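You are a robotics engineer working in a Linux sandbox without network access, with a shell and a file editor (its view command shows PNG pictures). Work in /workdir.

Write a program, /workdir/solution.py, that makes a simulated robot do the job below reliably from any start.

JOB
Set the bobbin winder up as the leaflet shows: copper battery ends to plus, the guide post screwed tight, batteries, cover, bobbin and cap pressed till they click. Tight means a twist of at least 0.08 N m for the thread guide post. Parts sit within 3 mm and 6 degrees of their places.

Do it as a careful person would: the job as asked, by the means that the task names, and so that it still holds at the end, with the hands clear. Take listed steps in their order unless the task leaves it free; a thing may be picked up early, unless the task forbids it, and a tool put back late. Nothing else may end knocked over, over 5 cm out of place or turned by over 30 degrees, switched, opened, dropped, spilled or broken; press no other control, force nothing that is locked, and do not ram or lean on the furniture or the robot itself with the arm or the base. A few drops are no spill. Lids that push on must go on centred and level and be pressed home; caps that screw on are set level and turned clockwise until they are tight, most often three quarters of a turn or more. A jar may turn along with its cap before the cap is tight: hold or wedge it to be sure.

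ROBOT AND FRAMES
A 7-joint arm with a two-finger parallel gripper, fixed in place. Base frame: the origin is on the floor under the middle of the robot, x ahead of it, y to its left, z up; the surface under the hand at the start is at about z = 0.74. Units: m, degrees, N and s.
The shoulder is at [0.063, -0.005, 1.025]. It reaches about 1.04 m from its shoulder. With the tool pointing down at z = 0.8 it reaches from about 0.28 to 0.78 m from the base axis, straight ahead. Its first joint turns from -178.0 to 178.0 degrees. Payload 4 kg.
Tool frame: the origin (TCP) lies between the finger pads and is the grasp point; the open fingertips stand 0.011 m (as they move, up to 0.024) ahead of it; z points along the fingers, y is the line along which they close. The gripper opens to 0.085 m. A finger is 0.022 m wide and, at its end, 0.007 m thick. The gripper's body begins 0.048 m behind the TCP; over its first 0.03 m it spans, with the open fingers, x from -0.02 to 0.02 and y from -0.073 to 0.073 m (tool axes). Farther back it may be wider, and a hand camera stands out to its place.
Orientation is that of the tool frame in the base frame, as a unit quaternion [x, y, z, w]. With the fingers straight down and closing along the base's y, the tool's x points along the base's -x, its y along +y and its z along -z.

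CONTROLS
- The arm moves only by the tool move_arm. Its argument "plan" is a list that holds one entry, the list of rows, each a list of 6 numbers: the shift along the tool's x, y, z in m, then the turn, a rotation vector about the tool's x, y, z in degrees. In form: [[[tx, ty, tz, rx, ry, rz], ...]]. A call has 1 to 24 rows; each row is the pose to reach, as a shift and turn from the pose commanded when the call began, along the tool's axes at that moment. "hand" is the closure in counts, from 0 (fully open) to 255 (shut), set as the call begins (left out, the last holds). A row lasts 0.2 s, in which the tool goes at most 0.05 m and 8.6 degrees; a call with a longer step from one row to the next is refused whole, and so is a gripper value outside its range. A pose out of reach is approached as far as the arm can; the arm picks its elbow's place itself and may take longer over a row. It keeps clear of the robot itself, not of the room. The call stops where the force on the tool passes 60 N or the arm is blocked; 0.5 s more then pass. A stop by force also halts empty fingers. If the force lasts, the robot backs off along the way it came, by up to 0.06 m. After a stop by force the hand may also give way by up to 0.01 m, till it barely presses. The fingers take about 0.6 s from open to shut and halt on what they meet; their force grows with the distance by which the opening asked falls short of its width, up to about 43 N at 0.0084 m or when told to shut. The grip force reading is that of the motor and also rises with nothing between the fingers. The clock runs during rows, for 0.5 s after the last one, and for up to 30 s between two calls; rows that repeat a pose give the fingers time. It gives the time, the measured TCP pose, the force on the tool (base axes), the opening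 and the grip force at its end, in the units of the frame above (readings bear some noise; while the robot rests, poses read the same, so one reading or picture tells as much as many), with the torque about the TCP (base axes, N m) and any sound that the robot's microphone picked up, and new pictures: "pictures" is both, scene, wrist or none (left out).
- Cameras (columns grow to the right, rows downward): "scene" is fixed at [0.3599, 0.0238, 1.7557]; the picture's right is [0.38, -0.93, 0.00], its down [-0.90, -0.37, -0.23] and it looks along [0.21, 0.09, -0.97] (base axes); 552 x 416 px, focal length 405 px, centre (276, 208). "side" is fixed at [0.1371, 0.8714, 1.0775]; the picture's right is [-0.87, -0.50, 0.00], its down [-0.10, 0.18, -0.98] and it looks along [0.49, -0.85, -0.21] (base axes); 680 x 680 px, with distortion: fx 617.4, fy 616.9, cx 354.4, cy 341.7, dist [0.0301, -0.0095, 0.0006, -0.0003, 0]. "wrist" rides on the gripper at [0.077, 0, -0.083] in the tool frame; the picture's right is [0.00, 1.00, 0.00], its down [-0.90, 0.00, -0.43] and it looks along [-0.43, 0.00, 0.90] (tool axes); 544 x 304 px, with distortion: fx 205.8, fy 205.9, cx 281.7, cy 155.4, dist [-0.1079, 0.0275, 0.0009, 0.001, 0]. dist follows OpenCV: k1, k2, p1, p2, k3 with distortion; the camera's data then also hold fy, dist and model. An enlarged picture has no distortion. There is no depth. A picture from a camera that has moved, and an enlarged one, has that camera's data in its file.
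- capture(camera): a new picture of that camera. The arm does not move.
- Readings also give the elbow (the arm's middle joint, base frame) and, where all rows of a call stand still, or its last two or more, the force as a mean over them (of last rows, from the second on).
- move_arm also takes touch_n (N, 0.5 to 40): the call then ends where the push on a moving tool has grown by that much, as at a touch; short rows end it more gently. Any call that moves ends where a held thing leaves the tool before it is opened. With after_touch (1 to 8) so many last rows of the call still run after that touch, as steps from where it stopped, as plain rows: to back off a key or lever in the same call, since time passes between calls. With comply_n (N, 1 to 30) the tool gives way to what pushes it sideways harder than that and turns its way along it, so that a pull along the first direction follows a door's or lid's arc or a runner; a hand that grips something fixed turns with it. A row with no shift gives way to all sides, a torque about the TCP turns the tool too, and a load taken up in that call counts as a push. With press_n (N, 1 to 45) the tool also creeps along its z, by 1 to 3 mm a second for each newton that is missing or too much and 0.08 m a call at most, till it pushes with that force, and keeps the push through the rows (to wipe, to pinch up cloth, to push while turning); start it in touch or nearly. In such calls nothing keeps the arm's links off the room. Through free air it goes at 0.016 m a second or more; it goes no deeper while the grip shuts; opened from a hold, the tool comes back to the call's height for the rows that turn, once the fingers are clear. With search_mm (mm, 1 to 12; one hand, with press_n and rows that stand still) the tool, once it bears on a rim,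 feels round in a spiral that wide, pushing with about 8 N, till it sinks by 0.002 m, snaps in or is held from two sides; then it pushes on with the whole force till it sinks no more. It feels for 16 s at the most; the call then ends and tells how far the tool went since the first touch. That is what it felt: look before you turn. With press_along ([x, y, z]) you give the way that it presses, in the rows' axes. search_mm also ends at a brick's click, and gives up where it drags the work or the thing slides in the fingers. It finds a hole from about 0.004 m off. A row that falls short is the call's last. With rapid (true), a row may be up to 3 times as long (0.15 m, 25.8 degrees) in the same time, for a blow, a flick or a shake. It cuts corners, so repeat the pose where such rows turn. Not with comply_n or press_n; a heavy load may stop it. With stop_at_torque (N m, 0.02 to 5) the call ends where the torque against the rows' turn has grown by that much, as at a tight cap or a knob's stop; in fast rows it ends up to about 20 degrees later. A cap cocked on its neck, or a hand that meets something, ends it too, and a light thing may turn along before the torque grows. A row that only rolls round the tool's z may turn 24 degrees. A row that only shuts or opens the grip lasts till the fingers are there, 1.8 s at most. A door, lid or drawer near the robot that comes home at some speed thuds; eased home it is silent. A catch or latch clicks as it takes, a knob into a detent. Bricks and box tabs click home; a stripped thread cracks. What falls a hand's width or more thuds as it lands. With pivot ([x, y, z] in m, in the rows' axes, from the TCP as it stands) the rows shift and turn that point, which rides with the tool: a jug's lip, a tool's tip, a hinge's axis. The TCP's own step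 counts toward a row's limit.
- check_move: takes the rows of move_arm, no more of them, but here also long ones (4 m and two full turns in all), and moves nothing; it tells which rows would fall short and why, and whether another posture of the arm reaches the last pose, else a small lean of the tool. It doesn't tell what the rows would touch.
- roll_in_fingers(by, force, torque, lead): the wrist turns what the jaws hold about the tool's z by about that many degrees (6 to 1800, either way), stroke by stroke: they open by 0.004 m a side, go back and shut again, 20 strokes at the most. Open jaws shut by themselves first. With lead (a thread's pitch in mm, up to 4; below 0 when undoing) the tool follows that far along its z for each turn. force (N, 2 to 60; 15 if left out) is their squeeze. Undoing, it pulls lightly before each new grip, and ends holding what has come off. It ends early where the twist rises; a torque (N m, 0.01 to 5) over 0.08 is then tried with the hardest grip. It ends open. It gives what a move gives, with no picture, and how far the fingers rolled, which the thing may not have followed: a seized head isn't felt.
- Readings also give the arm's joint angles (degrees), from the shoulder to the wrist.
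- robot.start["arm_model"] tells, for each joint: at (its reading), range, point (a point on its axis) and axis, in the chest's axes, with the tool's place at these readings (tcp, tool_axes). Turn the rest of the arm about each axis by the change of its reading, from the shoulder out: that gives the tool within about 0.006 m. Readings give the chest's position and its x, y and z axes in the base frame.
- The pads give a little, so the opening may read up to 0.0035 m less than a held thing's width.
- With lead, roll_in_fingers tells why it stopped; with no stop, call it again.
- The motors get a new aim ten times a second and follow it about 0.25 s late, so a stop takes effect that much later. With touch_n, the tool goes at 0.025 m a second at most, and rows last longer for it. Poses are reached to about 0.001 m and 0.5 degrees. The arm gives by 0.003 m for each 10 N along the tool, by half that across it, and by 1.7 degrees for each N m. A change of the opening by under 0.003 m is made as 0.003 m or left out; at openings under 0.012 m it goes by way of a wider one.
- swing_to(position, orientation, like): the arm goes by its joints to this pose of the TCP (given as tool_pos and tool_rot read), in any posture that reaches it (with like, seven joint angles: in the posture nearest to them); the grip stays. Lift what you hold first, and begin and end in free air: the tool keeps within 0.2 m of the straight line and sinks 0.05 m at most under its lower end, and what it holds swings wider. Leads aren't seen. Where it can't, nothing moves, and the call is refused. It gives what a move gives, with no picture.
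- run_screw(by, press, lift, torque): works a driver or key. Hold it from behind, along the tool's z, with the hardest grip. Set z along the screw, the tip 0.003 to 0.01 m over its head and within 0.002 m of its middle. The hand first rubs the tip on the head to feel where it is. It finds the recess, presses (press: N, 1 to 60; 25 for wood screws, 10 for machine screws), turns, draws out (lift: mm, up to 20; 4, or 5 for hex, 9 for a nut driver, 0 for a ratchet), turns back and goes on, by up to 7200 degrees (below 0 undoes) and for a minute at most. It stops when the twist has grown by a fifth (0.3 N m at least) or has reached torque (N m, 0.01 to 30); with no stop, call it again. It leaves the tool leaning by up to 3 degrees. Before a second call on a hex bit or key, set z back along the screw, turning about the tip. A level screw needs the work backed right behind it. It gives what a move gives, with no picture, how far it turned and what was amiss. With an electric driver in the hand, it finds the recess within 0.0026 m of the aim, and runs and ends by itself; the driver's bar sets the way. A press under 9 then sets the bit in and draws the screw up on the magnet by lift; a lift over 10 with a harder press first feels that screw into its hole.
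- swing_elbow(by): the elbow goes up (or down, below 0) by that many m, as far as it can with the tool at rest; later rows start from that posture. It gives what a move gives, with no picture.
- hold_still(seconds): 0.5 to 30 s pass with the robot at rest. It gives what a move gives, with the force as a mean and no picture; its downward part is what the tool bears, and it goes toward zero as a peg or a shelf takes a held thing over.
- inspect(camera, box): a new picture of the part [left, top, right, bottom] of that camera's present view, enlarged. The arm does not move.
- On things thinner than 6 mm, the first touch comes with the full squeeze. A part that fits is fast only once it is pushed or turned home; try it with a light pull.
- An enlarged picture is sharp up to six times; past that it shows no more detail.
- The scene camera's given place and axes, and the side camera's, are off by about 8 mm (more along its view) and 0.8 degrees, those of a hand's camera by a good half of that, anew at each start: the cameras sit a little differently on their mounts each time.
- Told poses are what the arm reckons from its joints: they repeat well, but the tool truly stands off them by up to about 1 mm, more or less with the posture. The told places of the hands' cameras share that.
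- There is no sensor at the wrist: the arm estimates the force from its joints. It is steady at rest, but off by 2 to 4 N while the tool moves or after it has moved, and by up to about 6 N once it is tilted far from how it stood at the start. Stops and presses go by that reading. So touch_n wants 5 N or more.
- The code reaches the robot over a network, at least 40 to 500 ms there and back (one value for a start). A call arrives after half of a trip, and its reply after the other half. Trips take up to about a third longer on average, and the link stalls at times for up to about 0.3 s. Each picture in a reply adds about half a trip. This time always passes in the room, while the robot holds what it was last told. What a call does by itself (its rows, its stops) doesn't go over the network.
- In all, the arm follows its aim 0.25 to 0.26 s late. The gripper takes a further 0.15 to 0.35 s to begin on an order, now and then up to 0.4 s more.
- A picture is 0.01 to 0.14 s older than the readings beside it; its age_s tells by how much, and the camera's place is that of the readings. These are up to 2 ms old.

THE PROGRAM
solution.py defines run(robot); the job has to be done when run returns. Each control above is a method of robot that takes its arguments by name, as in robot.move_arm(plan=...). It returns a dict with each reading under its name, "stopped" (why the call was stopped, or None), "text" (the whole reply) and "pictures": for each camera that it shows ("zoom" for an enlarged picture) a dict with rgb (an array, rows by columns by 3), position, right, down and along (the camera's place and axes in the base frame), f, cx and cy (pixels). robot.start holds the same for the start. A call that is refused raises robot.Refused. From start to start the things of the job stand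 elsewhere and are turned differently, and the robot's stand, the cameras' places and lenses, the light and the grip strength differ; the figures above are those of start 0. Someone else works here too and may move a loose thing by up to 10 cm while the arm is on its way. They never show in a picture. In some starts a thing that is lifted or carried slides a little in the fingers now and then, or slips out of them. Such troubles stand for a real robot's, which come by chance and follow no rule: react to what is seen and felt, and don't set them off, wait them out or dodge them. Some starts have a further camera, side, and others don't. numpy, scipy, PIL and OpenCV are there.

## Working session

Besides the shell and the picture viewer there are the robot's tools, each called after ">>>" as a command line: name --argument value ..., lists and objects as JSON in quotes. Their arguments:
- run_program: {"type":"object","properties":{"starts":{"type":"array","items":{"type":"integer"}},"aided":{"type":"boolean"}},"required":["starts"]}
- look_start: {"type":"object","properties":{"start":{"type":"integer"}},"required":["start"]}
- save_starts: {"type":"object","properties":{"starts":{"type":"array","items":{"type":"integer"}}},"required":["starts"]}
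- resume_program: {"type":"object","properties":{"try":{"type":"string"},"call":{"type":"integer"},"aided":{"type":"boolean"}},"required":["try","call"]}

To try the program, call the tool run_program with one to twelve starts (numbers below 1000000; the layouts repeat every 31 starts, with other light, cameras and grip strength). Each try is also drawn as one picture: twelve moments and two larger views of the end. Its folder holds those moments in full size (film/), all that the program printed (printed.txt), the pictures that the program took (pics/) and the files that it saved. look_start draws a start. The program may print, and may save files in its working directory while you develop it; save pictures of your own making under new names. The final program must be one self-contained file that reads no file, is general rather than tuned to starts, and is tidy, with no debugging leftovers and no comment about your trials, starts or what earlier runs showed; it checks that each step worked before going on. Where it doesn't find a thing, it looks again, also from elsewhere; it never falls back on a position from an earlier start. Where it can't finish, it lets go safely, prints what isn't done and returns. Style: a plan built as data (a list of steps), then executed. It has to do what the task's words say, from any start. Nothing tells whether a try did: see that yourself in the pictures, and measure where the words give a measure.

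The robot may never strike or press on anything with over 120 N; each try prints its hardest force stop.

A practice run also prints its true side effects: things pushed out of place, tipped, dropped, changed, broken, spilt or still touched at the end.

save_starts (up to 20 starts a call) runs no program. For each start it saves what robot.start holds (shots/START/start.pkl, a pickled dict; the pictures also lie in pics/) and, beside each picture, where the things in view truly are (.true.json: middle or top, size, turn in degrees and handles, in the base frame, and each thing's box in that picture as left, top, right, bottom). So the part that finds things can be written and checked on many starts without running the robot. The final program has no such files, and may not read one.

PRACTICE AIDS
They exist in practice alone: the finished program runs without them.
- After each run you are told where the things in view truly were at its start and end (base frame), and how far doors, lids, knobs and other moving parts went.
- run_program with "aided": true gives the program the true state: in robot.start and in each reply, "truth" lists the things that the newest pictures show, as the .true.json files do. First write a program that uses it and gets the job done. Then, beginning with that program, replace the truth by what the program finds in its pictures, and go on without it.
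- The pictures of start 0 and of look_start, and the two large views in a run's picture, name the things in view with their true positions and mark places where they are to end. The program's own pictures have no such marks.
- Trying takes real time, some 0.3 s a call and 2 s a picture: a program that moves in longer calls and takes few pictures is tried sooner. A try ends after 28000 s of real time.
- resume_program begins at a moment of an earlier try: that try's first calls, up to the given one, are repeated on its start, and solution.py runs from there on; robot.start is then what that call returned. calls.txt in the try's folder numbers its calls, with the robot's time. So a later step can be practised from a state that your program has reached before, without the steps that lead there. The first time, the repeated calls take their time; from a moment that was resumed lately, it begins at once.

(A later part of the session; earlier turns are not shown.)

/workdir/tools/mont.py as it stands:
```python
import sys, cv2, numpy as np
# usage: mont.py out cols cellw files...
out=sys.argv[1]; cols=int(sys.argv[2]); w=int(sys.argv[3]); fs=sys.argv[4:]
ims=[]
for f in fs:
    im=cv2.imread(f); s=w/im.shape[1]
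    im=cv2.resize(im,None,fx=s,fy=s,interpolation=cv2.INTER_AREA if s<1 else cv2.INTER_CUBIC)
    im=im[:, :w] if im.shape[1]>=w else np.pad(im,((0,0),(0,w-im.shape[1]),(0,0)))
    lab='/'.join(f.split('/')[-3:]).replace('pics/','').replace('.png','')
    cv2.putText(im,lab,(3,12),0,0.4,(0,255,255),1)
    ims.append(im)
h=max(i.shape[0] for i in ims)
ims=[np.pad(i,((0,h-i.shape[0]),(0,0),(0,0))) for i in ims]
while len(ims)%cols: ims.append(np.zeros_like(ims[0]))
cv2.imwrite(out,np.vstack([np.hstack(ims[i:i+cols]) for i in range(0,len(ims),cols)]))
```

View /workdir/v/a.png

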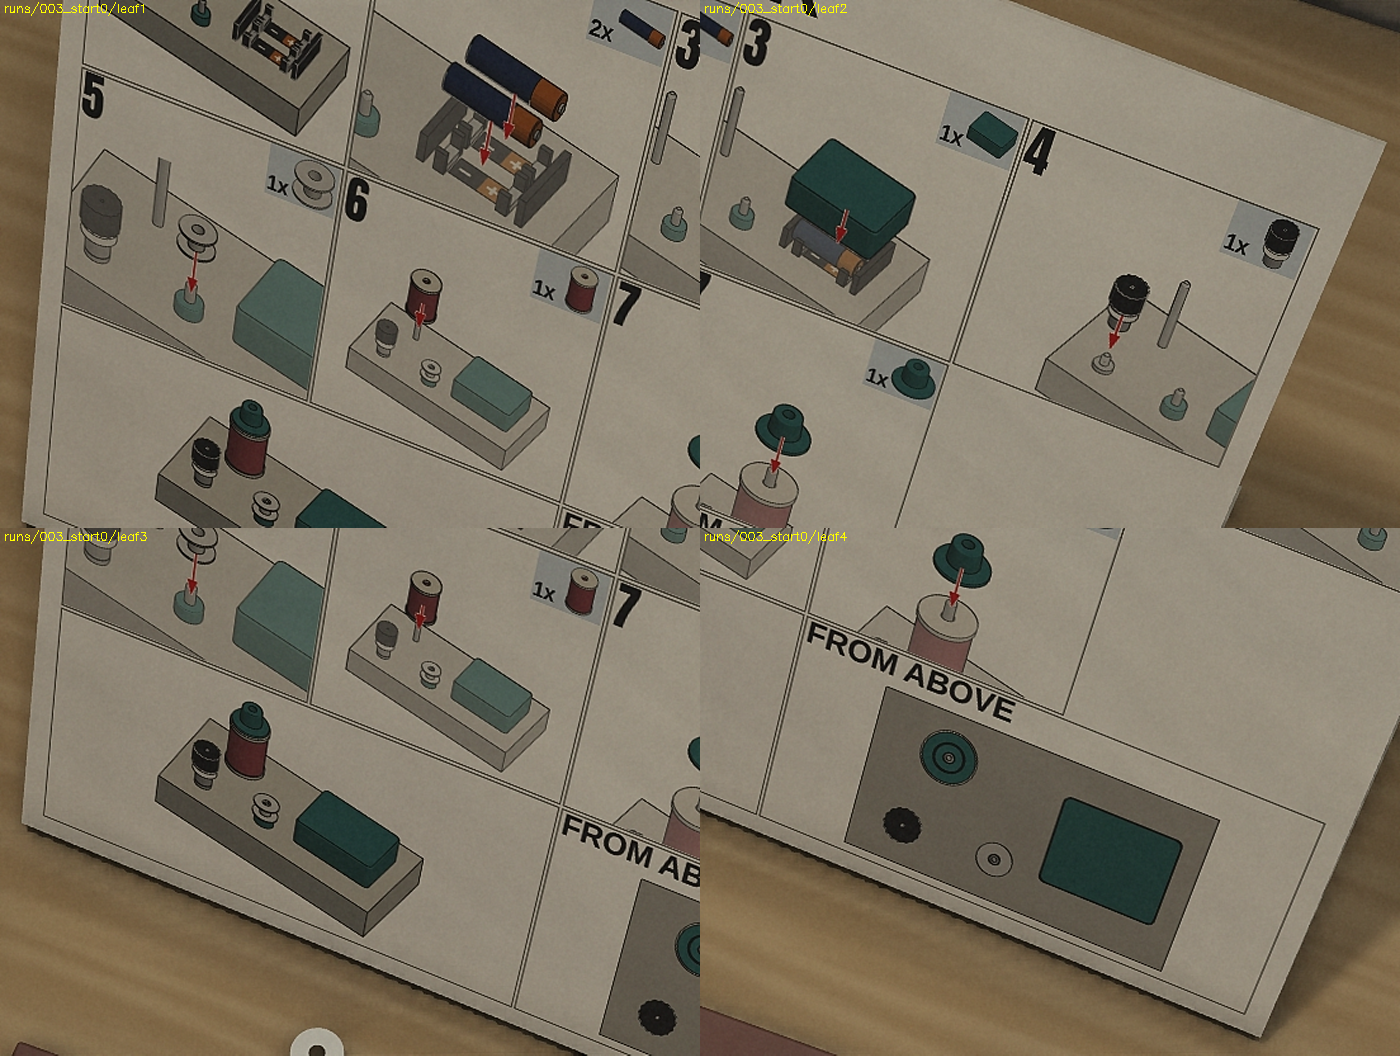

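View /workdir/v/c.png

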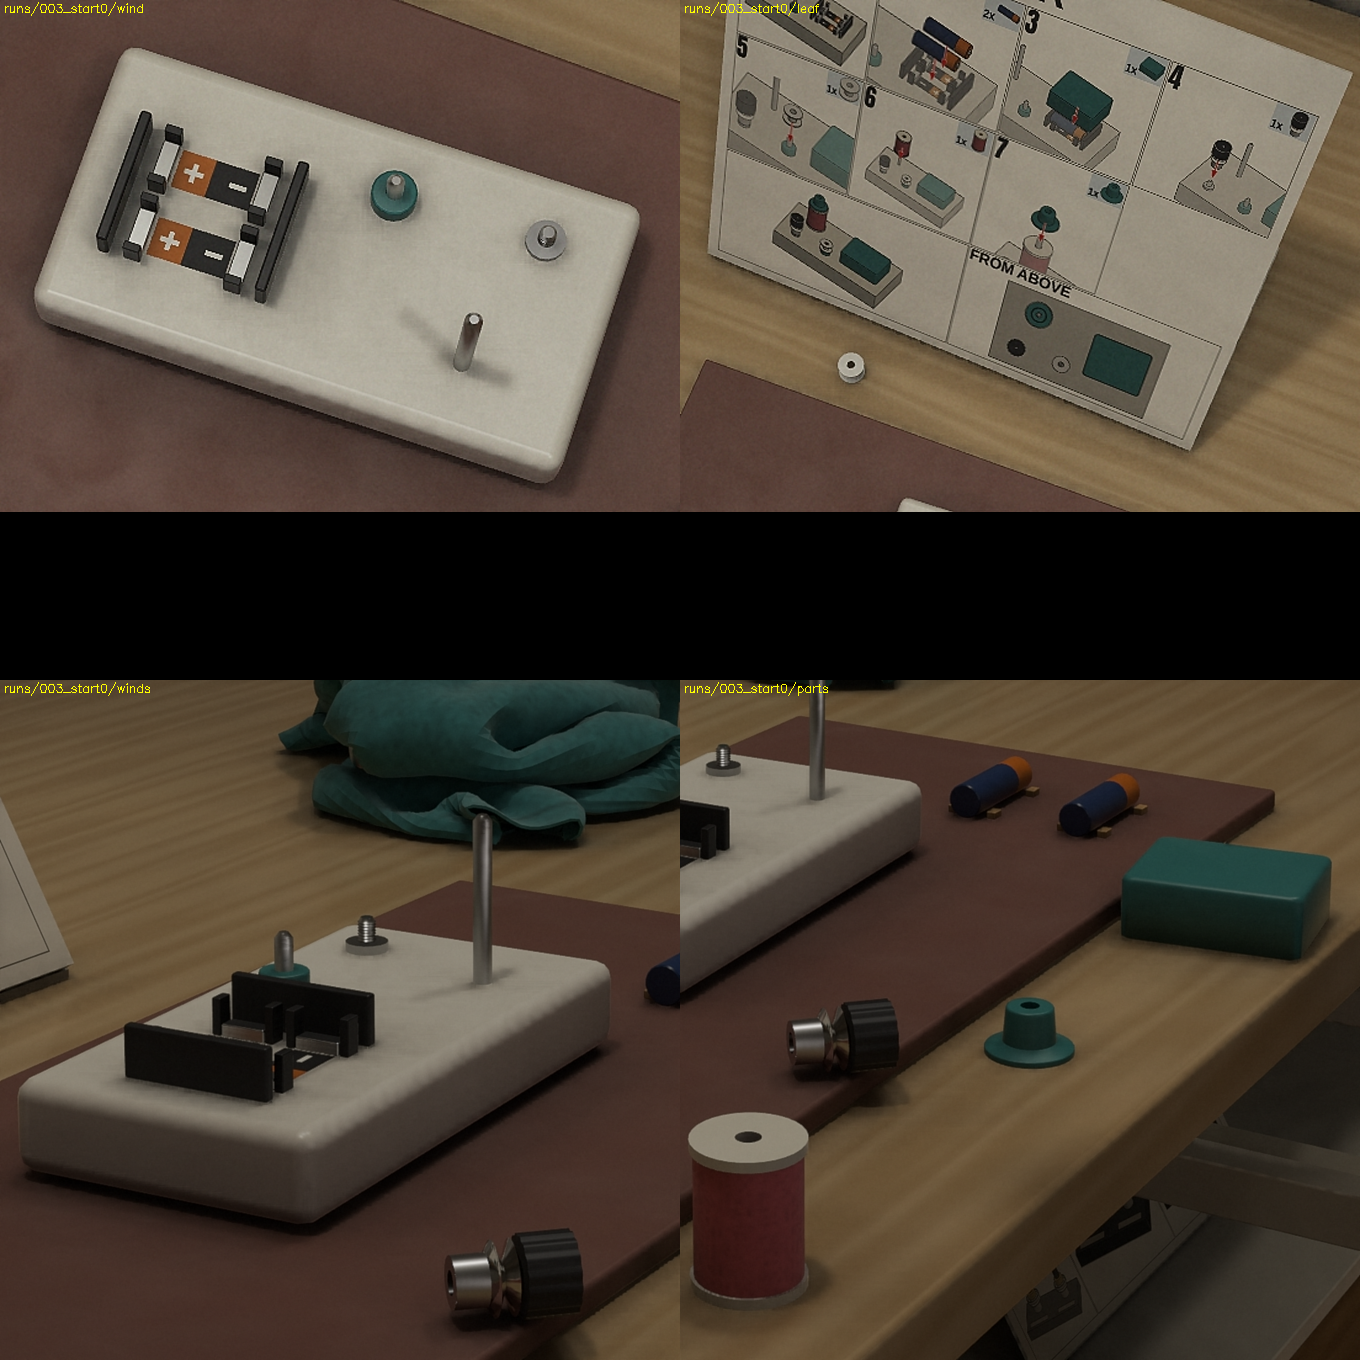

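```bash
cd /workdir; python3 - <<'E'
import json,glob,pickle
import numpy as np
for s in range(31):
    th={}
    for cam in ['scene','wrist','side']:
        try: t=json.load(open(f'shots/{s}/pics/000_{cam}.true.json'))['things']
        except FileNotFoundError: continue
        for x in t: th.setdefault((x['name'],tuple(x['centre'])),(x,[]))[1].append(cam[:2])
    st=pickle.load(open(f'shots/{s}/start.pkl','rb'))
    print(s, st['tool_pos'], st['tool_rot'], list(st['pictures']), 'sh', st['arm_model']['point'][1], st['chest position'])
    if s<8:
      for (n,c),(x,cams) in sorted(th.items()):
        print('    ',n,c,x['size'],x['yaw'],x['tilt'],x['foot_top_z'],cams)
E
python3 tools/mont.py v/a.png 4 460 $(for i in $(seq 0 15); do echo shots/$i/pics/000_scene.png; done); python3 tools/mont.py v/b.png 4 460 $(for i in $(seq 16 30); do echo shots/$i/pics/000_scene.png; done)
```

```text
0 [0.4337, 0.2924, 1.0101] [0.0, 1.0, 0.0, 0.0] ['scene', 'wrist', 'side'] sh [0.0625, -0.0047, 0.0] [0.0002, 0.0001, 1.025]
     battery (0.563, -0.07, 0.756) [0.05, 0.014, 0.015] -90.0 9 [0.748, 0.764] ['sc', 'wr', 'si']
     battery (0.613, -0.07, 0.756) [0.05, 0.014, 0.015] -90.0 9 [0.748, 0.764] ['sc', 'wr', 'si']
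     battery cover (0.479, 0.0, 0.752) [0.068, 0.055, 0.024] 8.0 0 [0.74, 0.764] ['sc', 'wr', 'si']
     bobbin winder (0.651, 0.1, 0.791) [0.19, 0.1, 0.084] 92.0 0 [0.749, 0.833] ['sc', 'wr', 'si']
     bobbin winder board (0.637, 0.12, 0.746) [0.54, 0.24, 0.012] -90.0 0 [0.74, 0.752] ['sc', 'wr', 'si']
     empty bobbin (0.792, 0.28, 0.746) [0.021, 0.02, 0.012] -134.0 0 [0.74, 0.752] ['sc', 'wr', 'si']
     spool cap (0.489, 0.146, 0.748) [0.03, 0.029, 0.016] -125.0 0 [0.74, 0.756] ['sc', 'wr', 'si']
     thread guide post (0.523, 0.21, 0.76) [0.022, 0.022, 0.032] 43.0 90 [0.749, 0.771] ['sc', 'wr', 'si']
     winding spool (0.483, 0.329, 0.761) [0.032, 0.03, 0.042] -88.0 0 [0.74, 0.782] ['sc', 'wr', 'si']
1 [0.2051, 0.3153, 1.1023] [0.0, 1.0, 0.0, 0.0] ['scene', 'wrist', 'side'] sh [0.0649, -0.0023, 0.0] [-0.0, -0.0, 1.0248]
     battery (0.613, -0.02, 0.756) [0.05, 0.014, 0.015] -90.0 9 [0.748, 0.764] ['sc', 'wr', 'si']
     battery (0.663, -0.02, 0.756) [0.05, 0.014, 0.015] -90.0 9 [0.748, 0.764] ['sc', 'wr', 'si']
     battery cover (0.538, -0.009, 0.757) [0.068, 0.055, 0.024] 110.0 8 [0.74, 0.774] ['sc', 'wr', 'si']
     bobbin winder (0.667, 0.17, 0.791) [0.19, 0.1, 0.084] -90.0 0 [0.749, 0.833] ['sc', 'wr', 'si']
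     empty bobbin (0.527, 0.322, 0.746) [0.021, 0.02, 0.012] -79.0 0 [0.74, 0.752] ['sc', 'wr', 'si']
     spool cap (0.571, 0.221, 0.757) [0.03, 0.029, 0.016] 104.0 0 [0.749, 0.765] ['sc', 'wr', 'si']
     thread guide post (0.53, 0.131, 0.751) [0.022, 0.022, 0.032] 94.0 90 [0.74, 0.762] ['sc', 'wr', 'si']
     winding spool (0.823, 0.307, 0.761) [0.032, 0.03, 0.042] -1.0 0 [0.74, 0.782] ['sc', 'wr', 'si']
2 [0.2044, 0.4118, 1.0827] [0.0, 1.0, 0.0, 0.0] ['scene', 'wrist', 'side'] sh [0.0651, -0.0018, 0.0] [-0.0, 0.0001, 1.0249]
     battery (0.463, 0.091, 0.756) [0.05, 0.014, 0.015] -93.0 9 [0.748, 0.764] ['sc', 'wr', 'si']
     battery (0.513, 0.088, 0.756) [0.05, 0.014, 0.015] -93.0 9 [0.748, 0.764] ['sc', 'wr', 'si']
     battery cover (0.383, 0.09, 0.757) [0.068, 0.055, 0.024] -164.0 7 [0.74, 0.774] ['sc', 'wr', 'si']
     bobbin winder (0.582, 0.267, 0.791) [0.19, 0.1, 0.084] 121.0 0 [0.749, 0.833] ['sc', 'wr', 'si']
     empty bobbin (0.453, 0.307, 0.755) [0.021, 0.02, 0.012] -35.0 0 [0.749, 0.761] ['sc', 'wr', 'si']
     spool cap (0.409, 0.591, 0.748) [0.03, 0.029, 0.016] -81.0 0 [0.74, 0.756] ['sc', 'wr', 'si']
     thread guide post (0.416, 0.462, 0.751) [0.022, 0.022, 0.032] -124.0 90 [0.737, 0.764] ['sc', 'wr', 'si']
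     winding spool (0.656, 0.516, 0.77) [0.032, 0.03, 0.042] -142.0 0 [0.749, 0.791] ['sc', 'wr', 'si']
3 [0.4285, 0.1666, 1.0954] [0.0, 1.0, 0.0, 0.0] ['scene', 'wrist', 'side'] sh [0.0602, -0.0054, 0.0] [-0.0, 0.0001, 1.0249]
     battery (0.513, -0.12, 0.756) [0.05, 0.014, 0.015] -90.0 9 [0.748, 0.764] ['sc', 'wr', 'si']
     battery (0.563, -0.12, 0.756) [0.05, 0.014, 0.015] -90.0 9 [0.748, 0.764] ['sc', 'wr', 'si']
     battery cover (0.444, -0.119, 0.758) [0.068, 0.055, 0.024] -33.0 8 [0.74, 0.776] ['sc', 'wr', 'si']
     bobbin winder (0.55, 0.086, 0.791) [0.19, 0.1, 0.084] 50.0 0 [0.749, 0.833] ['sc', 'wr', 'si']
     bobbin winder board (0.587, 0.07, 0.746) [0.54, 0.24, 0.012] -90.0 0 [0.74, 0.752] ['sc', 'wr', 'si']
     empty bobbin (0.717, 0.271, 0.75) [0.021, 0.02, 0.012] -114.0 30 [0.738, 0.762] ['sc', 'wr', 'si']
     spool cap (0.73, 0.14, 0.748) [0.03, 0.029, 0.016] -18.0 0 [0.74, 0.756] ['sc', 'wr', 'si']
     thread guide post (0.497, 0.245, 0.76) [0.022, 0.022, 0.032] -177.0 90 [0.749, 0.771] ['sc', 'wr', 'si']
     winding spool (0.533, 0.383, 0.755) [0.032, 0.03, 0.042] -10.0 90 [0.74, 0.77] ['sc', 'wr', 'si']
4 [0.3777, 0.3059, 1.0606] [0.0, 1.0, 0.0, 0.0] ['scene', 'wrist', 'side'] sh [0.0635, -0.0041, 0.0] [-0.0, 0.0001, 1.025]
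     battery (0.513, -0.07, 0.756) [0.05, 0.014, 0.015] -90.0 9 [0.748, 0.764] ['sc', 'wr', 'si']
     battery (0.563, -0.07, 0.756) [0.05, 0.014, 0.015] -90.0 9 [0.748, 0.764] ['sc', 'wr', 'si']
     battery cover (0.682, -0.055, 0.761) [0.068, 0.055, 0.024] -77.0 0 [0.749, 0.773] ['sc', 'wr', 'si']
     bobbin winder (0.546, 0.077, 0.791) [0.19, 0.1, 0.084] -17.0 0 [0.749, 0.833] ['sc', 'wr', 'si']
     bobbin winder board (0.587, 0.12, 0.746) [0.54, 0.24, 0.012] -90.0 0 [0.74, 0.752] ['sc', 'wr', 'si']
     empty bobbin (0.681, 0.317, 0.755) [0.021, 0.02, 0.012] -170.0 0 [0.749, 0.761] ['sc', 'wr', 'si']
     spool cap (0.555, 0.183, 0.757) [0.03, 0.029, 0.016] 89.0 0 [0.749, 0.765] ['sc', 'wr', 'si']
     thread guide post (0.711, 0.082, 0.757) [0.022, 0.022, 0.032] -25.0 116 [0.737, 0.777] ['sc', 'wr', 'si']
     winding spool (0.673, 0.422, 0.761) [0.032, 0.03, 0.042] 161.0 0 [0.74, 0.782] ['sc', 'wr', 'si']
5 [0.3973, 0.1425, 1.0959] [0.0, 1.0, 0.001, 0.001] ['scene', 'wrist', 'side'] sh [0.0579, -0.0049, 0.0] [0.0001, -0.0, 1.0248]
     battery (0.51, 0.011, 0.756) [0.05, 0.014, 0.015] -90.0 9 [0.748, 0.764] ['sc', 'wr', 'si']
     battery (0.56, 0.01, 0.756) [0.05, 0.014, 0.015] -90.0 9 [0.748, 0.764] ['sc', 'wr', 'si']
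     battery cover (0.682, 0.046, 0.761) [0.068, 0.055, 0.024] 132.0 0 [0.749, 0.773] ['sc', 'wr', 'si']
     bobbin winder (0.565, 0.2, 0.791) [0.19, 0.1, 0.084] -90.0 0 [0.749, 0.833] ['sc', 'wr', 'si']
     bobbin winder board (0.585, 0.2, 0.746) [0.54, 0.24, 0.012] -90.0 0 [0.74, 0.752] ['sc', 'wr', 'si']
     empty bobbin (0.475, 0.117, 0.755) [0.021, 0.02, 0.012] 77.0 0 [0.749, 0.761] ['sc', 'wr', 'si']
     spool cap (0.426, 0.16, 0.748) [0.03, 0.029, 0.016] 30.0 0 [0.74, 0.756] ['sc', 'wr', 'si']
     thread guide post (0.723, 0.238, 0.751) [0.022, 0.022, 0.032] 17.0 90 [0.737, 0.764] ['sc', 'wr', 'si']
     winding spool (0.469, 0.396, 0.77) [0.032, 0.03, 0.042] -126.0 0 [0.749, 0.791] ['sc', 'wr', 'si']
6 [0.4776, 0.0926, 1.0074] [0.0, 1.0, 0.002, 0.001] ['scene', 'wrist', 'side'] sh [0.058, -0.005, 0.0] [-0.0, -0.0002, 1.0247]
     battery (0.513, -0.02, 0.756) [0.05, 0.014, 0.015] -90.0 9 [0.748, 0.764] ['sc', 'wr', 'si']
     battery (0.563, -0.02, 0.756) [0.05, 0.014, 0.015] -90.0 9 [0.748, 0.764] ['sc', 'wr', 'si']
     battery cover (0.512, 0.259, 0.761) [0.068, 0.055, 0.024] 71.0 0 [0.749, 0.773] ['sc', 'wr', 'si']
     bobbin winder (0.601, 0.128, 0.791) [0.19, 0.1, 0.084] 178.0 0 [0.749, 0.833] ['sc', 'wr', 'si']
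     bobbin winder board (0.587, 0.17, 0.746) [0.54, 0.24, 0.012] -90.0 0 [0.74, 0.752] ['sc', 'wr', 'si']
     empty bobbin (0.433, 0.12, 0.746) [0.021, 0.02, 0.012] 54.0 0 [0.74, 0.752] ['sc', 'wr', 'si']
     spool cap (0.712, 0.235, 0.755) [0.03, 0.029, 0.016] 10.0 37 [0.739, 0.772] ['sc', 'wr', 'si']
     thread guide post (0.44, 0.248, 0.751) [0.022, 0.022, 0.032] -168.0 90 [0.74, 0.762] ['sc', 'wr', 'si']
     winding spool (0.661, 0.481, 0.755) [0.032, 0.03, 0.042] -171.0 90 [0.733, 0.777] ['sc', 'wr', 'si']
7 [0.4479, -0.1039, 1.0979] [0.0, 1.0, 0.001, 0.0] ['scene', 'wrist', 'side'] sh [0.0598, -0.0054, 0.0] [-0.0, -0.0002, 1.0248]
     battery (0.592, -0.033, 0.756) [0.05, 0.014, 0.015] -88.0 9 [0.748, 0.764] ['sc', 'wr', 'si']
     battery (0.642, -0.031, 0.756) [0.05, 0.014, 0.015] -88.0 9 [0.748, 0.764] ['sc', 'wr', 'si']
     battery cover (0.491, -0.036, 0.752) [0.068, 0.055, 0.024] 6.0 0 [0.74, 0.764] ['sc', 'wr', 'si']
     bobbin winder (0.691, 0.169, 0.791) [0.19, 0.1, 0.084] 132.0 0 [0.749, 0.833] ['sc', 'wr', 'si']
     empty bobbin (0.477, 0.278, 0.746) [0.021, 0.02, 0.012] -142.0 0 [0.74, 0.752] ['sc', 'wr', 'si']
     spool cap (0.553, 0.168, 0.757) [0.03, 0.029, 0.016] -55.0 0 [0.749, 0.765] ['sc', 'wr', 'si']
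     thread guide post (0.695, 0.314, 0.76) [0.022, 0.022, 0.032] -67.0 90 [0.749, 0.771] ['sc', 'wr', 'si']
     winding spool (0.804, 0.407, 0.755) [0.032, 0.03, 0.042] 90.0 90 [0.74, 0.77] ['sc', 'wr', 'si']
8 [0.4504, -0.1056, 1.0615] [-0.001, 1.0, 0.0, 0.0] ['scene', 'wrist', 'side'] sh [0.0608, -0.0053, 0.0] [-0.0, -0.0, 1.0247]
9 [0.4393, -0.006, 1.0519] [0.0, 1.0, -0.001, 0.002] ['scene', 'wrist', 'side'] sh [0.0646, 0.0029, 0.0] [-0.0, 0.0001, 1.0247]
10 [0.4589, -0.0297, 1.0955] [0.001, 1.0, 0.0, 0.001] ['scene', 'wrist', 'side'] sh [0.0645, 0.003, 0.0] [-0.0002, -0.0001, 1.0249]
11 [0.4827, 0.2495, 1.0101] [0.0, 1.0, 0.0, 0.0] ['scene', 'wrist', 'side'] sh [0.0614, -0.0052, 0.0] [-0.0, -0.0, 1.025]
12 [0.4392, -0.0082, 1.0868] [0.0, 1.0, 0.0, 0.001] ['scene', 'wrist', 'side'] sh [0.0646, 0.0028, 0.0] [0.0, 0.0002, 1.0248]
13 [0.4559, 0.0576, 1.0626] [-0.002, 1.0, 0.001, -0.001] ['scene', 'wrist', 'side'] sh [0.0569, -0.0044, 0.0] [0.0, 0.0001, 1.025]
14 [0.3982, 0.2299, 1.1066] [-0.001, 1.0, 0.0, 0.0] ['scene', 'wrist', 'side'] sh [0.0622, -0.0049, 0.0] [-0.0002, 0.0, 1.0248]
15 [0.5126, -0.183, 1.0227] [-0.002, 1.0, 0.0, 0.0] ['scene', 'wrist', 'side'] sh [0.0602, -0.0054, 0.0] [-0.0, 0.0, 1.0248]
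16 [0.395, -0.1766, 1.1074] [0.0, 1.0, 0.0, 0.0] ['scene', 'wrist', 'side'] sh [0.0597, -0.0054, 0.0] [0.0001, 0.0, 1.0248]
17 [0.5029, 0.2062, 1.0022] [0.001, 1.0, 0.0, 0.0] ['scene', 'wrist', 'side'] sh [0.0605, -0.0054, 0.0] [0.0001, -0.0001, 1.025]
18 [0.5315, -0.0208, 1.0215] [0.001, 1.0, 0.0, 0.001] ['scene', 'wrist', 'side'] sh [0.0565, -0.004, 0.0] [-0.0001, -0.0001, 1.0247]
19 [0.4059, -0.2159, 1.1024] [0.0, 1.0, 0.0, 0.0] ['scene', 'wrist', 'side'] sh [0.0592, -0.0053, 0.0] [0.0, 0.0002, 1.0248]
20 [0.5169, -0.0021, 1.0082] [0.0, 1.0, -0.001, 0.0] ['scene', 'wrist', 'side'] sh [0.0564, -0.004, 0.0] [-0.0, 0.0001, 1.0249]
21 [0.4827, 0.2495, 1.0523] [-0.001, 1.0, 0.0, 0.0] ['scene', 'wrist', 'side'] sh [0.0615, -0.0052, 0.0] [-0.0001, -0.0002, 1.0248]
22 [0.4753, -0.2617, 1.0394] [-0.001, 1.0, 0.0, 0.0] ['scene', 'wrist', 'side'] sh [0.0589, -0.0053, 0.0] [-0.0001, -0.0, 1.0247]
23 [0.4562, -0.0597, 1.0892] [0.0, 1.0, 0.0, 0.001] ['scene', 'wrist', 'side'] sh [0.0647, 0.0026, 0.0] [0.0, 0.0001, 1.0246]
24 [0.3627, 0.2617, 1.0142] [0.0, 1.0, 0.0, 0.0] ['scene', 'wrist', 'side'] sh [0.0628, -0.0046, 0.0] [-0.0001, -0.0, 1.0248]
25 [0.4556, 0.0626, 1.0684] [-0.001, 1.0, 0.0, 0.0] ['scene', 'wrist', 'side'] sh [0.0569, -0.0044, 0.0] [0.0, 0.0001, 1.0248]
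26 [0.4433, 0.1314, 1.0281] [-0.001, 1.0, 0.0, 0.0] ['scene', 'wrist', 'side'] sh [0.0581, -0.005, 0.0] [-0.0001, -0.0, 1.0249]
27 [0.5228, 0.1476, 0.9981] [0.0, 1.0, 0.0, -0.001] ['scene', 'wrist', 'side'] sh [0.059, -0.0053, 0.0] [0.0, -0.0001, 1.0247]
28 [0.3232, 0.2934, 1.0105] [0.0, 1.0, 0.0, -0.001] ['scene', 'wrist', 'side'] sh [0.0636, -0.004, 0.0] [-0.0, 0.0, 1.0249]
29 [0.4479, -0.1704, 1.067] [0.0, 1.0, 0.0, 0.0] ['scene', 'wrist', 'side'] sh [0.0606, -0.0053, 0.0] [-0.0001, -0.0001, 1.0247]
30 [0.4832, -0.0143, 1.0947] [0.002, 1.0, 0.0, 0.0] ['scene', 'wrist', 'side'] sh [0.0642, 0.0034, 0.0] [0.0, 0.0, 1.0248]
```

View /workdir/v/a.png

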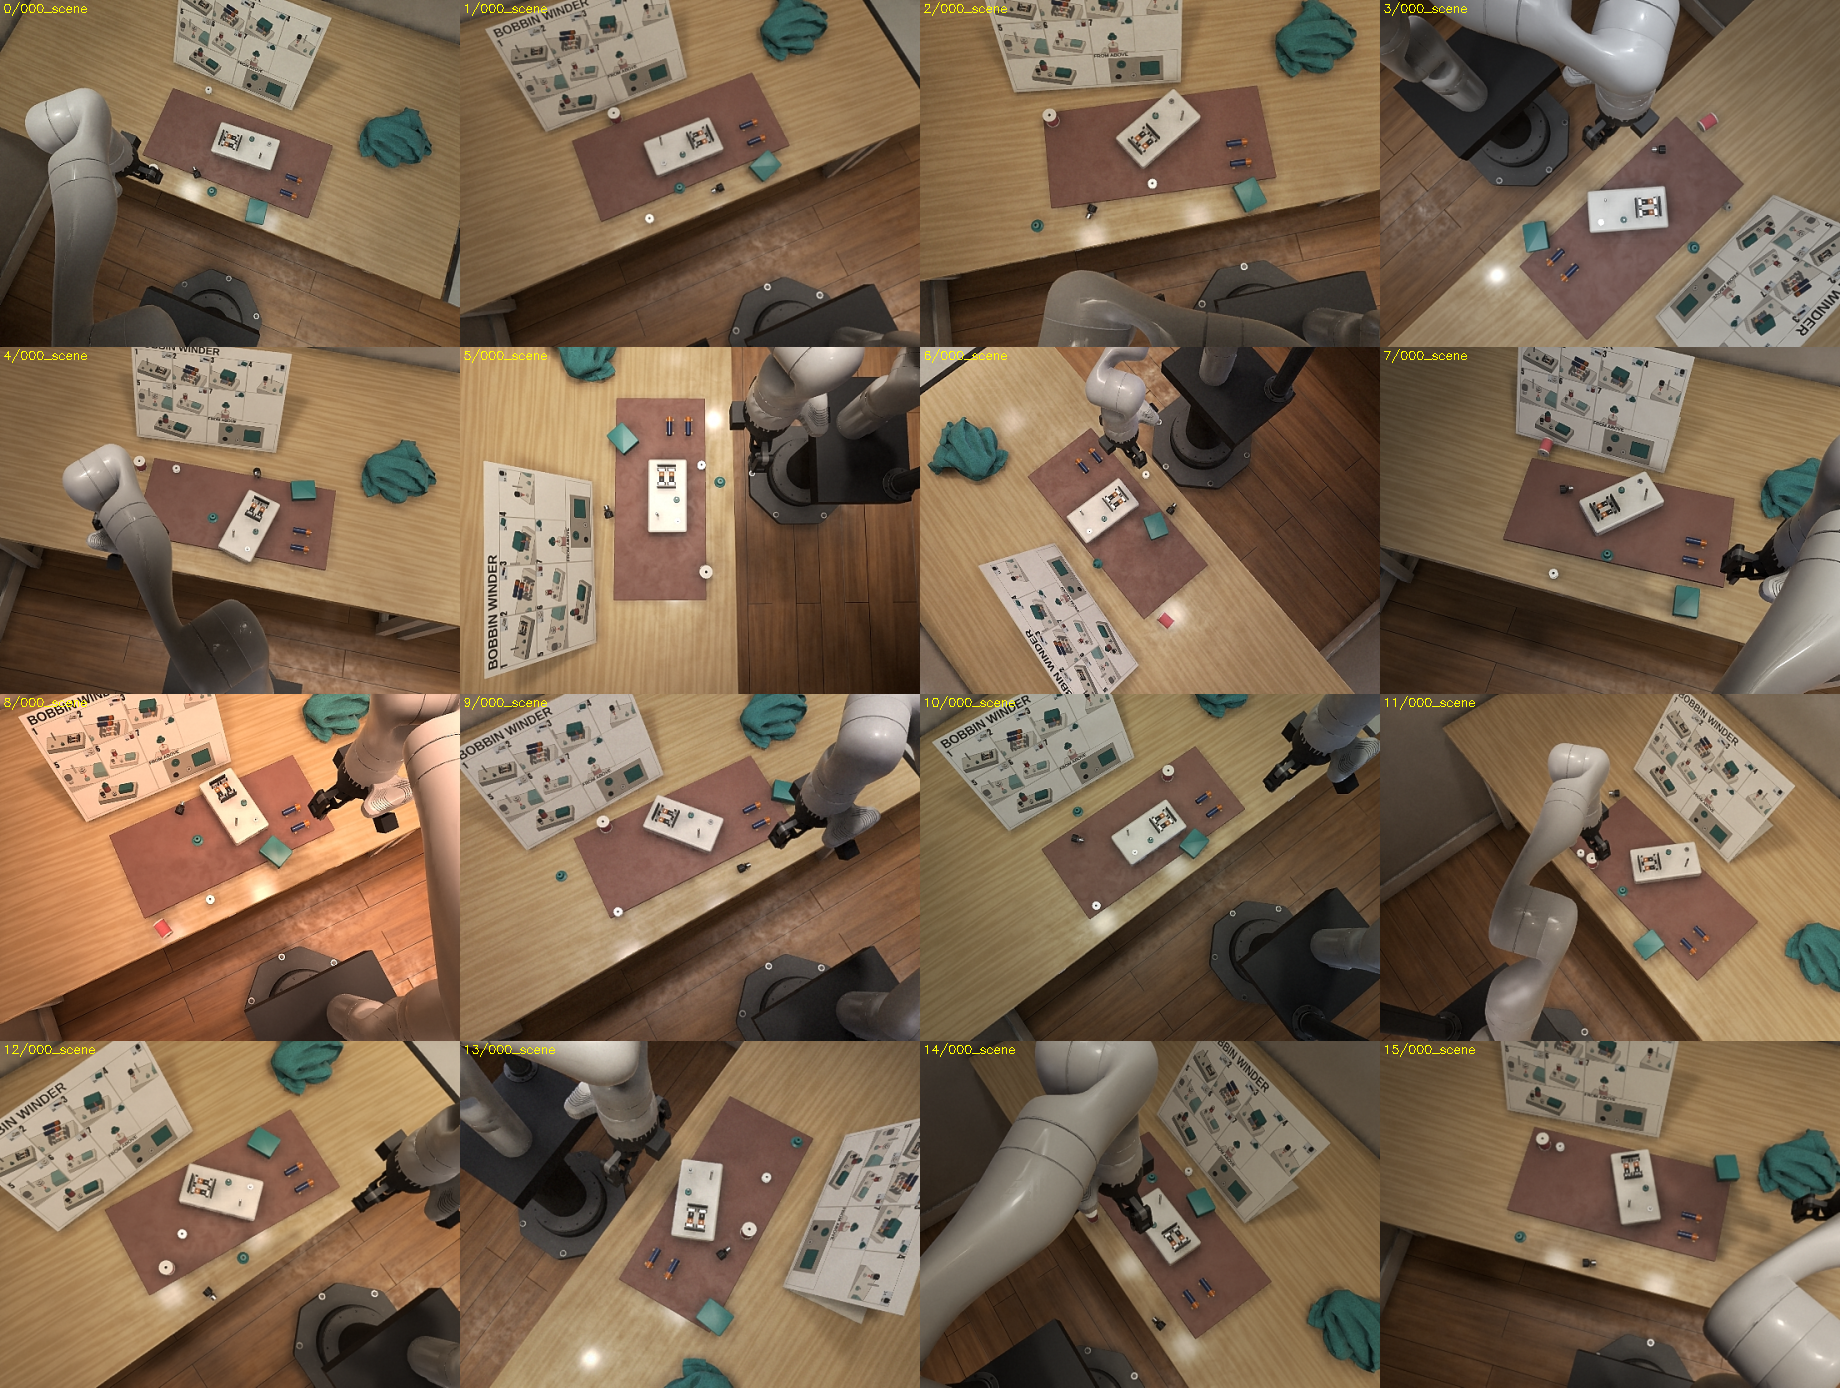

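View /workdir/v/b.png

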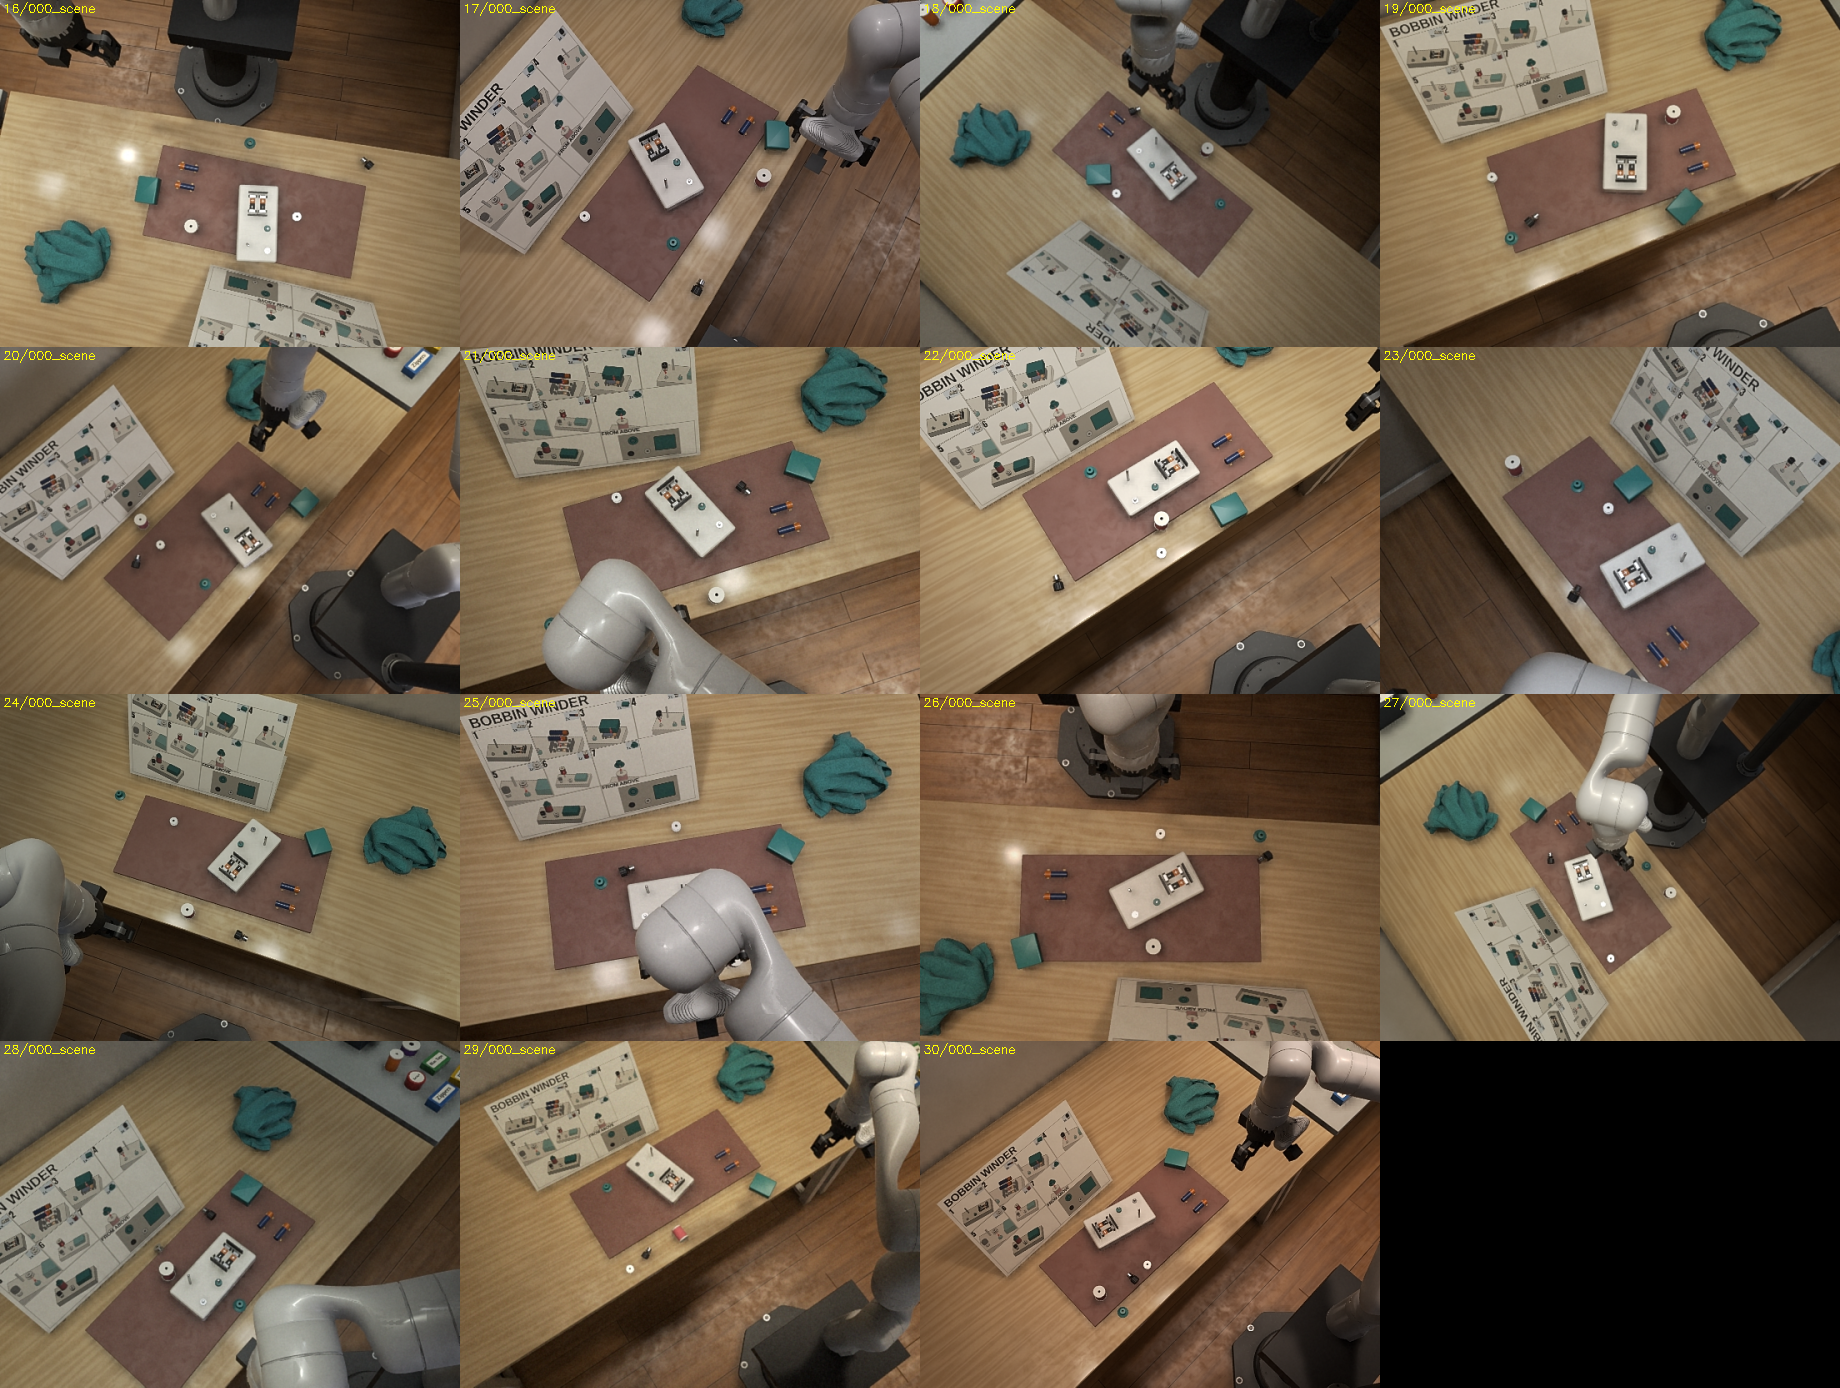

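```bash
cd /workdir; cat > tools/truth.py <<'E'
import json
def truth(s):
    th={}
    for cam in ['scene','wrist','side']:
        try: t=json.load(open(f'/workdir/shots/{s}/pics/000_{cam}.true.json'))['things']
        except FileNotFoundError: continue
        for x in t: th.setdefault((x['name'],tuple(x['centre'])),x)
    return list(th.values())
E
python3 - <<'E'
import sys; sys.path.insert(0,'tools')
from truth import truth
import numpy as np
ab={'bobbin winder':'W','battery cover':'cov','thread guide post':'post','empty bobbin':'bob','winding spool':'spool','spool cap':'cap'}
for s in range(31):
    t=truth(s); o=f'{s:2d} '
    for n in ab:
        for x in t:
            if x['name']==n:
                c=x['centre']; o+=f"{ab[n]}({c[0]:.2f},{c[1]:.2f},{c[2]*1000-740:.0f} y{x['yaw']:.0f} t{x['tilt']}) "
    print(o)
print(set((x['name'],tuple(x['size'])) for s in range(31) for x in truth(s)))
print([(s,x['yaw'],x['tilt']) for s in range(31) for x in truth(s) if x['name']=='battery'][::2])
E
```

```text
 0 W(0.65,0.10,51 y92 t0) cov(0.48,0.00,12 y8 t0) post(0.52,0.21,20 y43 t90) bob(0.79,0.28,6 y-134 t0) spool(0.48,0.33,21 y-88 t0) cap(0.49,0.15,8 y-125 t0) 
 1 W(0.67,0.17,51 y-90 t0) cov(0.54,-0.01,17 y110 t8) post(0.53,0.13,11 y94 t90) bob(0.53,0.32,6 y-79 t0) spool(0.82,0.31,21 y-1 t0) cap(0.57,0.22,17 y104 t0) 
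 2 W(0.58,0.27,51 y121 t0) cov(0.38,0.09,17 y-164 t7) post(0.42,0.46,11 y-124 t90) bob(0.45,0.31,15 y-35 t0) spool(0.66,0.52,30 y-142 t0) cap(0.41,0.59,8 y-81 t0) 
 3 W(0.55,0.09,51 y50 t0) cov(0.44,-0.12,18 y-33 t8) post(0.50,0.24,20 y-177 t90) bob(0.72,0.27,10 y-114 t30) spool(0.53,0.38,15 y-10 t90) cap(0.73,0.14,8 y-18 t0) 
 4 W(0.55,0.08,51 y-17 t0) cov(0.68,-0.06,21 y-77 t0) post(0.71,0.08,17 y-25 t116) bob(0.68,0.32,15 y-170 t0) spool(0.67,0.42,21 y161 t0) cap(0.56,0.18,17 y89 t0) 
 5 W(0.56,0.20,51 y-90 t0) cov(0.68,0.05,21 y132 t0) post(0.72,0.24,11 y17 t90) bob(0.47,0.12,15 y77 t0) spool(0.47,0.40,30 y-126 t0) cap(0.43,0.16,8 y30 t0) 
 6 W(0.60,0.13,51 y178 t0) cov(0.51,0.26,21 y71 t0) post(0.44,0.25,11 y-168 t90) bob(0.43,0.12,6 y54 t0) spool(0.66,0.48,15 y-171 t90) cap(0.71,0.23,15 y10 t37) 
 7 W(0.69,0.17,51 y132 t0) cov(0.49,-0.04,12 y6 t0) post(0.69,0.31,20 y-67 t90) bob(0.48,0.28,6 y-142 t0) spool(0.80,0.41,15 y90 t90) cap(0.55,0.17,17 y-55 t0) 
 8 W(0.64,0.02,51 y7 t0) cov(0.48,-0.02,21 y-156 t0) post(0.69,0.15,20 y-44 t90) bob(0.44,0.18,6 y-103 t0) spool(0.42,0.31,15 y103 t90) cap(0.60,0.14,17 y-179 t0) 
 9 W(0.67,0.12,51 y39 t0) cov(0.61,-0.16,18 y50 t8) post(0.49,0.04,11 y-96 t90) bob(0.54,0.38,15 y88 t0) spool(0.76,0.30,30 y167 t0) cap(0.70,0.46,8 y25 t0) 
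10 W(0.60,0.20,51 y-91 t0) cov(0.50,0.12,21 y-78 t0) post(0.70,0.37,20 y-142 t90) bob(0.52,0.43,15 y-70 t0) spool(0.70,0.05,30 y-50 t0) cap(0.78,0.32,8 y166 t0) 
11 W(0.68,0.16,51 y149 t0) cov(0.49,0.01,17 y177 t8) post(0.72,0.43,11 y52 t90) bob(0.51,0.34,15 y8 t0) spool(0.52,0.29,30 y155 t0) cap(0.53,0.17,17 y179 t0) 
12 W(0.65,0.18,51 y41 t0) cov(0.70,0.02,21 y-156 t0) post(0.46,0.34,11 y-167 t90) bob(0.62,0.31,15 y17 t0) spool(0.57,0.39,30 y68 t0) cap(0.49,0.22,8 y64 t0) 
13 W(0.53,0.12,51 y-64 t0) cov(0.71,-0.08,21 y176 t0) post(0.65,0.05,20 y73 t90) bob(0.64,0.26,15 y17 t0) spool(0.67,0.12,30 y-149 t0) cap(0.65,0.39,17 y79 t0) 
14 W(0.51,0.25,51 y-90 t0) cov(0.63,0.25,21 y79 t0) post(0.36,0.06,11 y101 t90) bob(0.67,0.35,6 y-2 t0) spool(0.38,0.39,21 y-105 t0) cap(0.57,0.39,17 y-150 t0) 
15 W(0.58,0.18,51 y23 t0) cov(0.69,-0.04,19 y19 t9) post(0.37,0.24,11 y-74 t90) bob(0.64,0.40,15 y105 t0) spool(0.64,0.44,30 y84 t0) cap(0.39,0.43,8 y6 t0) 
16 W(0.63,0.19,51 y-173 t0) cov(0.59,-0.10,19 y-179 t15) post(0.44,0.45,11 y-35 t90) bob(0.60,0.29,15 y175 t0) spool(0.67,0.03,30 y2 t0) cap(0.43,0.14,8 y133 t0) 
17 W(0.40,0.48,51 y62 t0) cov(0.61,0.30,17 y30 t8) post(0.21,0.28,11 y3 t90) bob(0.21,0.57,15 y28 t0) spool(0.49,0.28,21 y-13 t0) cap(0.26,0.37,17 y29 t0) 
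18 W(0.59,0.06,51 y80 t0) cov(0.72,-0.06,21 y133 t0) post(0.52,-0.10,20 y63 t90) bob(0.73,0.01,15 y122 t0) spool(0.48,0.13,21 y-62 t0) cap(0.57,0.25,17 y-80 t0) 
19 W(0.65,0.14,51 y156 t0) cov(0.48,0.07,17 y114 t7) post(0.58,0.39,20 y20 t90) bob(0.71,0.45,15 y-145 t0) spool(0.69,-0.00,30 y165 t0) cap(0.56,0.45,17 y0 t0) 
20 W(0.48,0.16,50 y169 t1) cov(0.39,-0.02,17 y-91 t10) post(0.62,0.40,20 y7 t90) bob(0.60,0.33,15 y-84 t0) spool(0.69,0.31,21 y10 t0) cap(0.45,0.33,17 y-37 t0) 
21 W(0.71,0.11,51 y25 t0) cov(0.74,-0.16,21 y-126 t0) post(0.72,-0.02,20 y-148 t90) bob(0.78,0.25,15 y173 t0) spool(0.52,0.10,21 y130 t0) cap(0.56,0.45,8 y-123 t0) 
22 W(0.67,0.06,51 y-90 t0) cov(0.52,-0.04,12 y84 t0) post(0.59,0.36,11 y74 t90) bob(0.52,0.14,6 y29 t0) spool(0.57,0.10,30 y-52 t0) cap(0.77,0.17,17 y-113 t0) 
23 W(0.69,0.10,51 y172 t0) cov(0.78,0.26,21 y0 t0) post(0.54,0.15,16 y153 t113) bob(0.70,0.25,15 y-148 t0) spool(0.60,0.45,21 y169 t0) cap(0.68,0.33,17 y158 t0) 
24 W(0.67,0.07,51 y158 t0) cov(0.77,-0.10,21 y-147 t0) post(0.47,0.02,11 y-99 t90) bob(0.71,0.29,15 y148 t0) spool(0.48,0.17,21 y132 t0) cap(0.74,0.47,8 y-77 t0) 
25 W(0.62,0.07,51 y-90 t0) cov(0.70,-0.19,21 y-132 t0) post(0.70,0.16,20 y-79 t90) bob(0.79,0.04,6 y178 t0) spool(0.47,-0.03,21 y-166 t0) cap(0.69,0.22,17 y-114 t0) 
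26 W(0.62,0.18,51 y121 t0) cov(0.77,-0.10,21 y-161 t0) post(0.53,0.42,14 y124 t101) bob(0.49,0.18,6 y-38 t0) spool(0.74,0.18,30 y-46 t0) cap(0.48,0.41,8 y123 t0) 
27 W(0.62,0.17,51 y-110 t0) cov(0.61,-0.14,19 y106 t10) post(0.66,0.02,20 y-89 t90) bob(0.70,0.38,15 y0 t0) spool(0.43,0.34,21 y172 t0) cap(0.43,0.23,8 y120 t0) 
28 W(0.57,0.16,51 y-86 t0) cov(0.66,-0.06,21 y96 t0) post(0.69,0.06,20 y2 t90) bob(0.71,0.20,11 y174 t41) spool(0.65,0.23,30 y168 t0) cap(0.48,0.17,17 y147 t0) 
29 W(0.73,0.16,51 y-164 t0) cov(0.53,-0.08,12 y28 t0) post(0.55,0.32,11 y-64 t90) bob(0.53,0.39,6 y-158 t0) spool(0.54,0.21,15 y-87 t90) cap(0.78,0.32,17 y115 t0) 
30 W(0.69,0.24,51 y77 t0) cov(0.72,-0.03,21 y31 t0) post(0.54,0.33,20 y4 t90) bob(0.54,0.27,15 y40 t0) spool(0.57,0.42,30 y-13 t0) cap(0.49,0.41,8 y100 t0) Traceback (most recent call last):
  File "<stdin>", line 12, in <module>
  File "<stdin>", line 12, in <genexpr>
KeyError: 'size'
```

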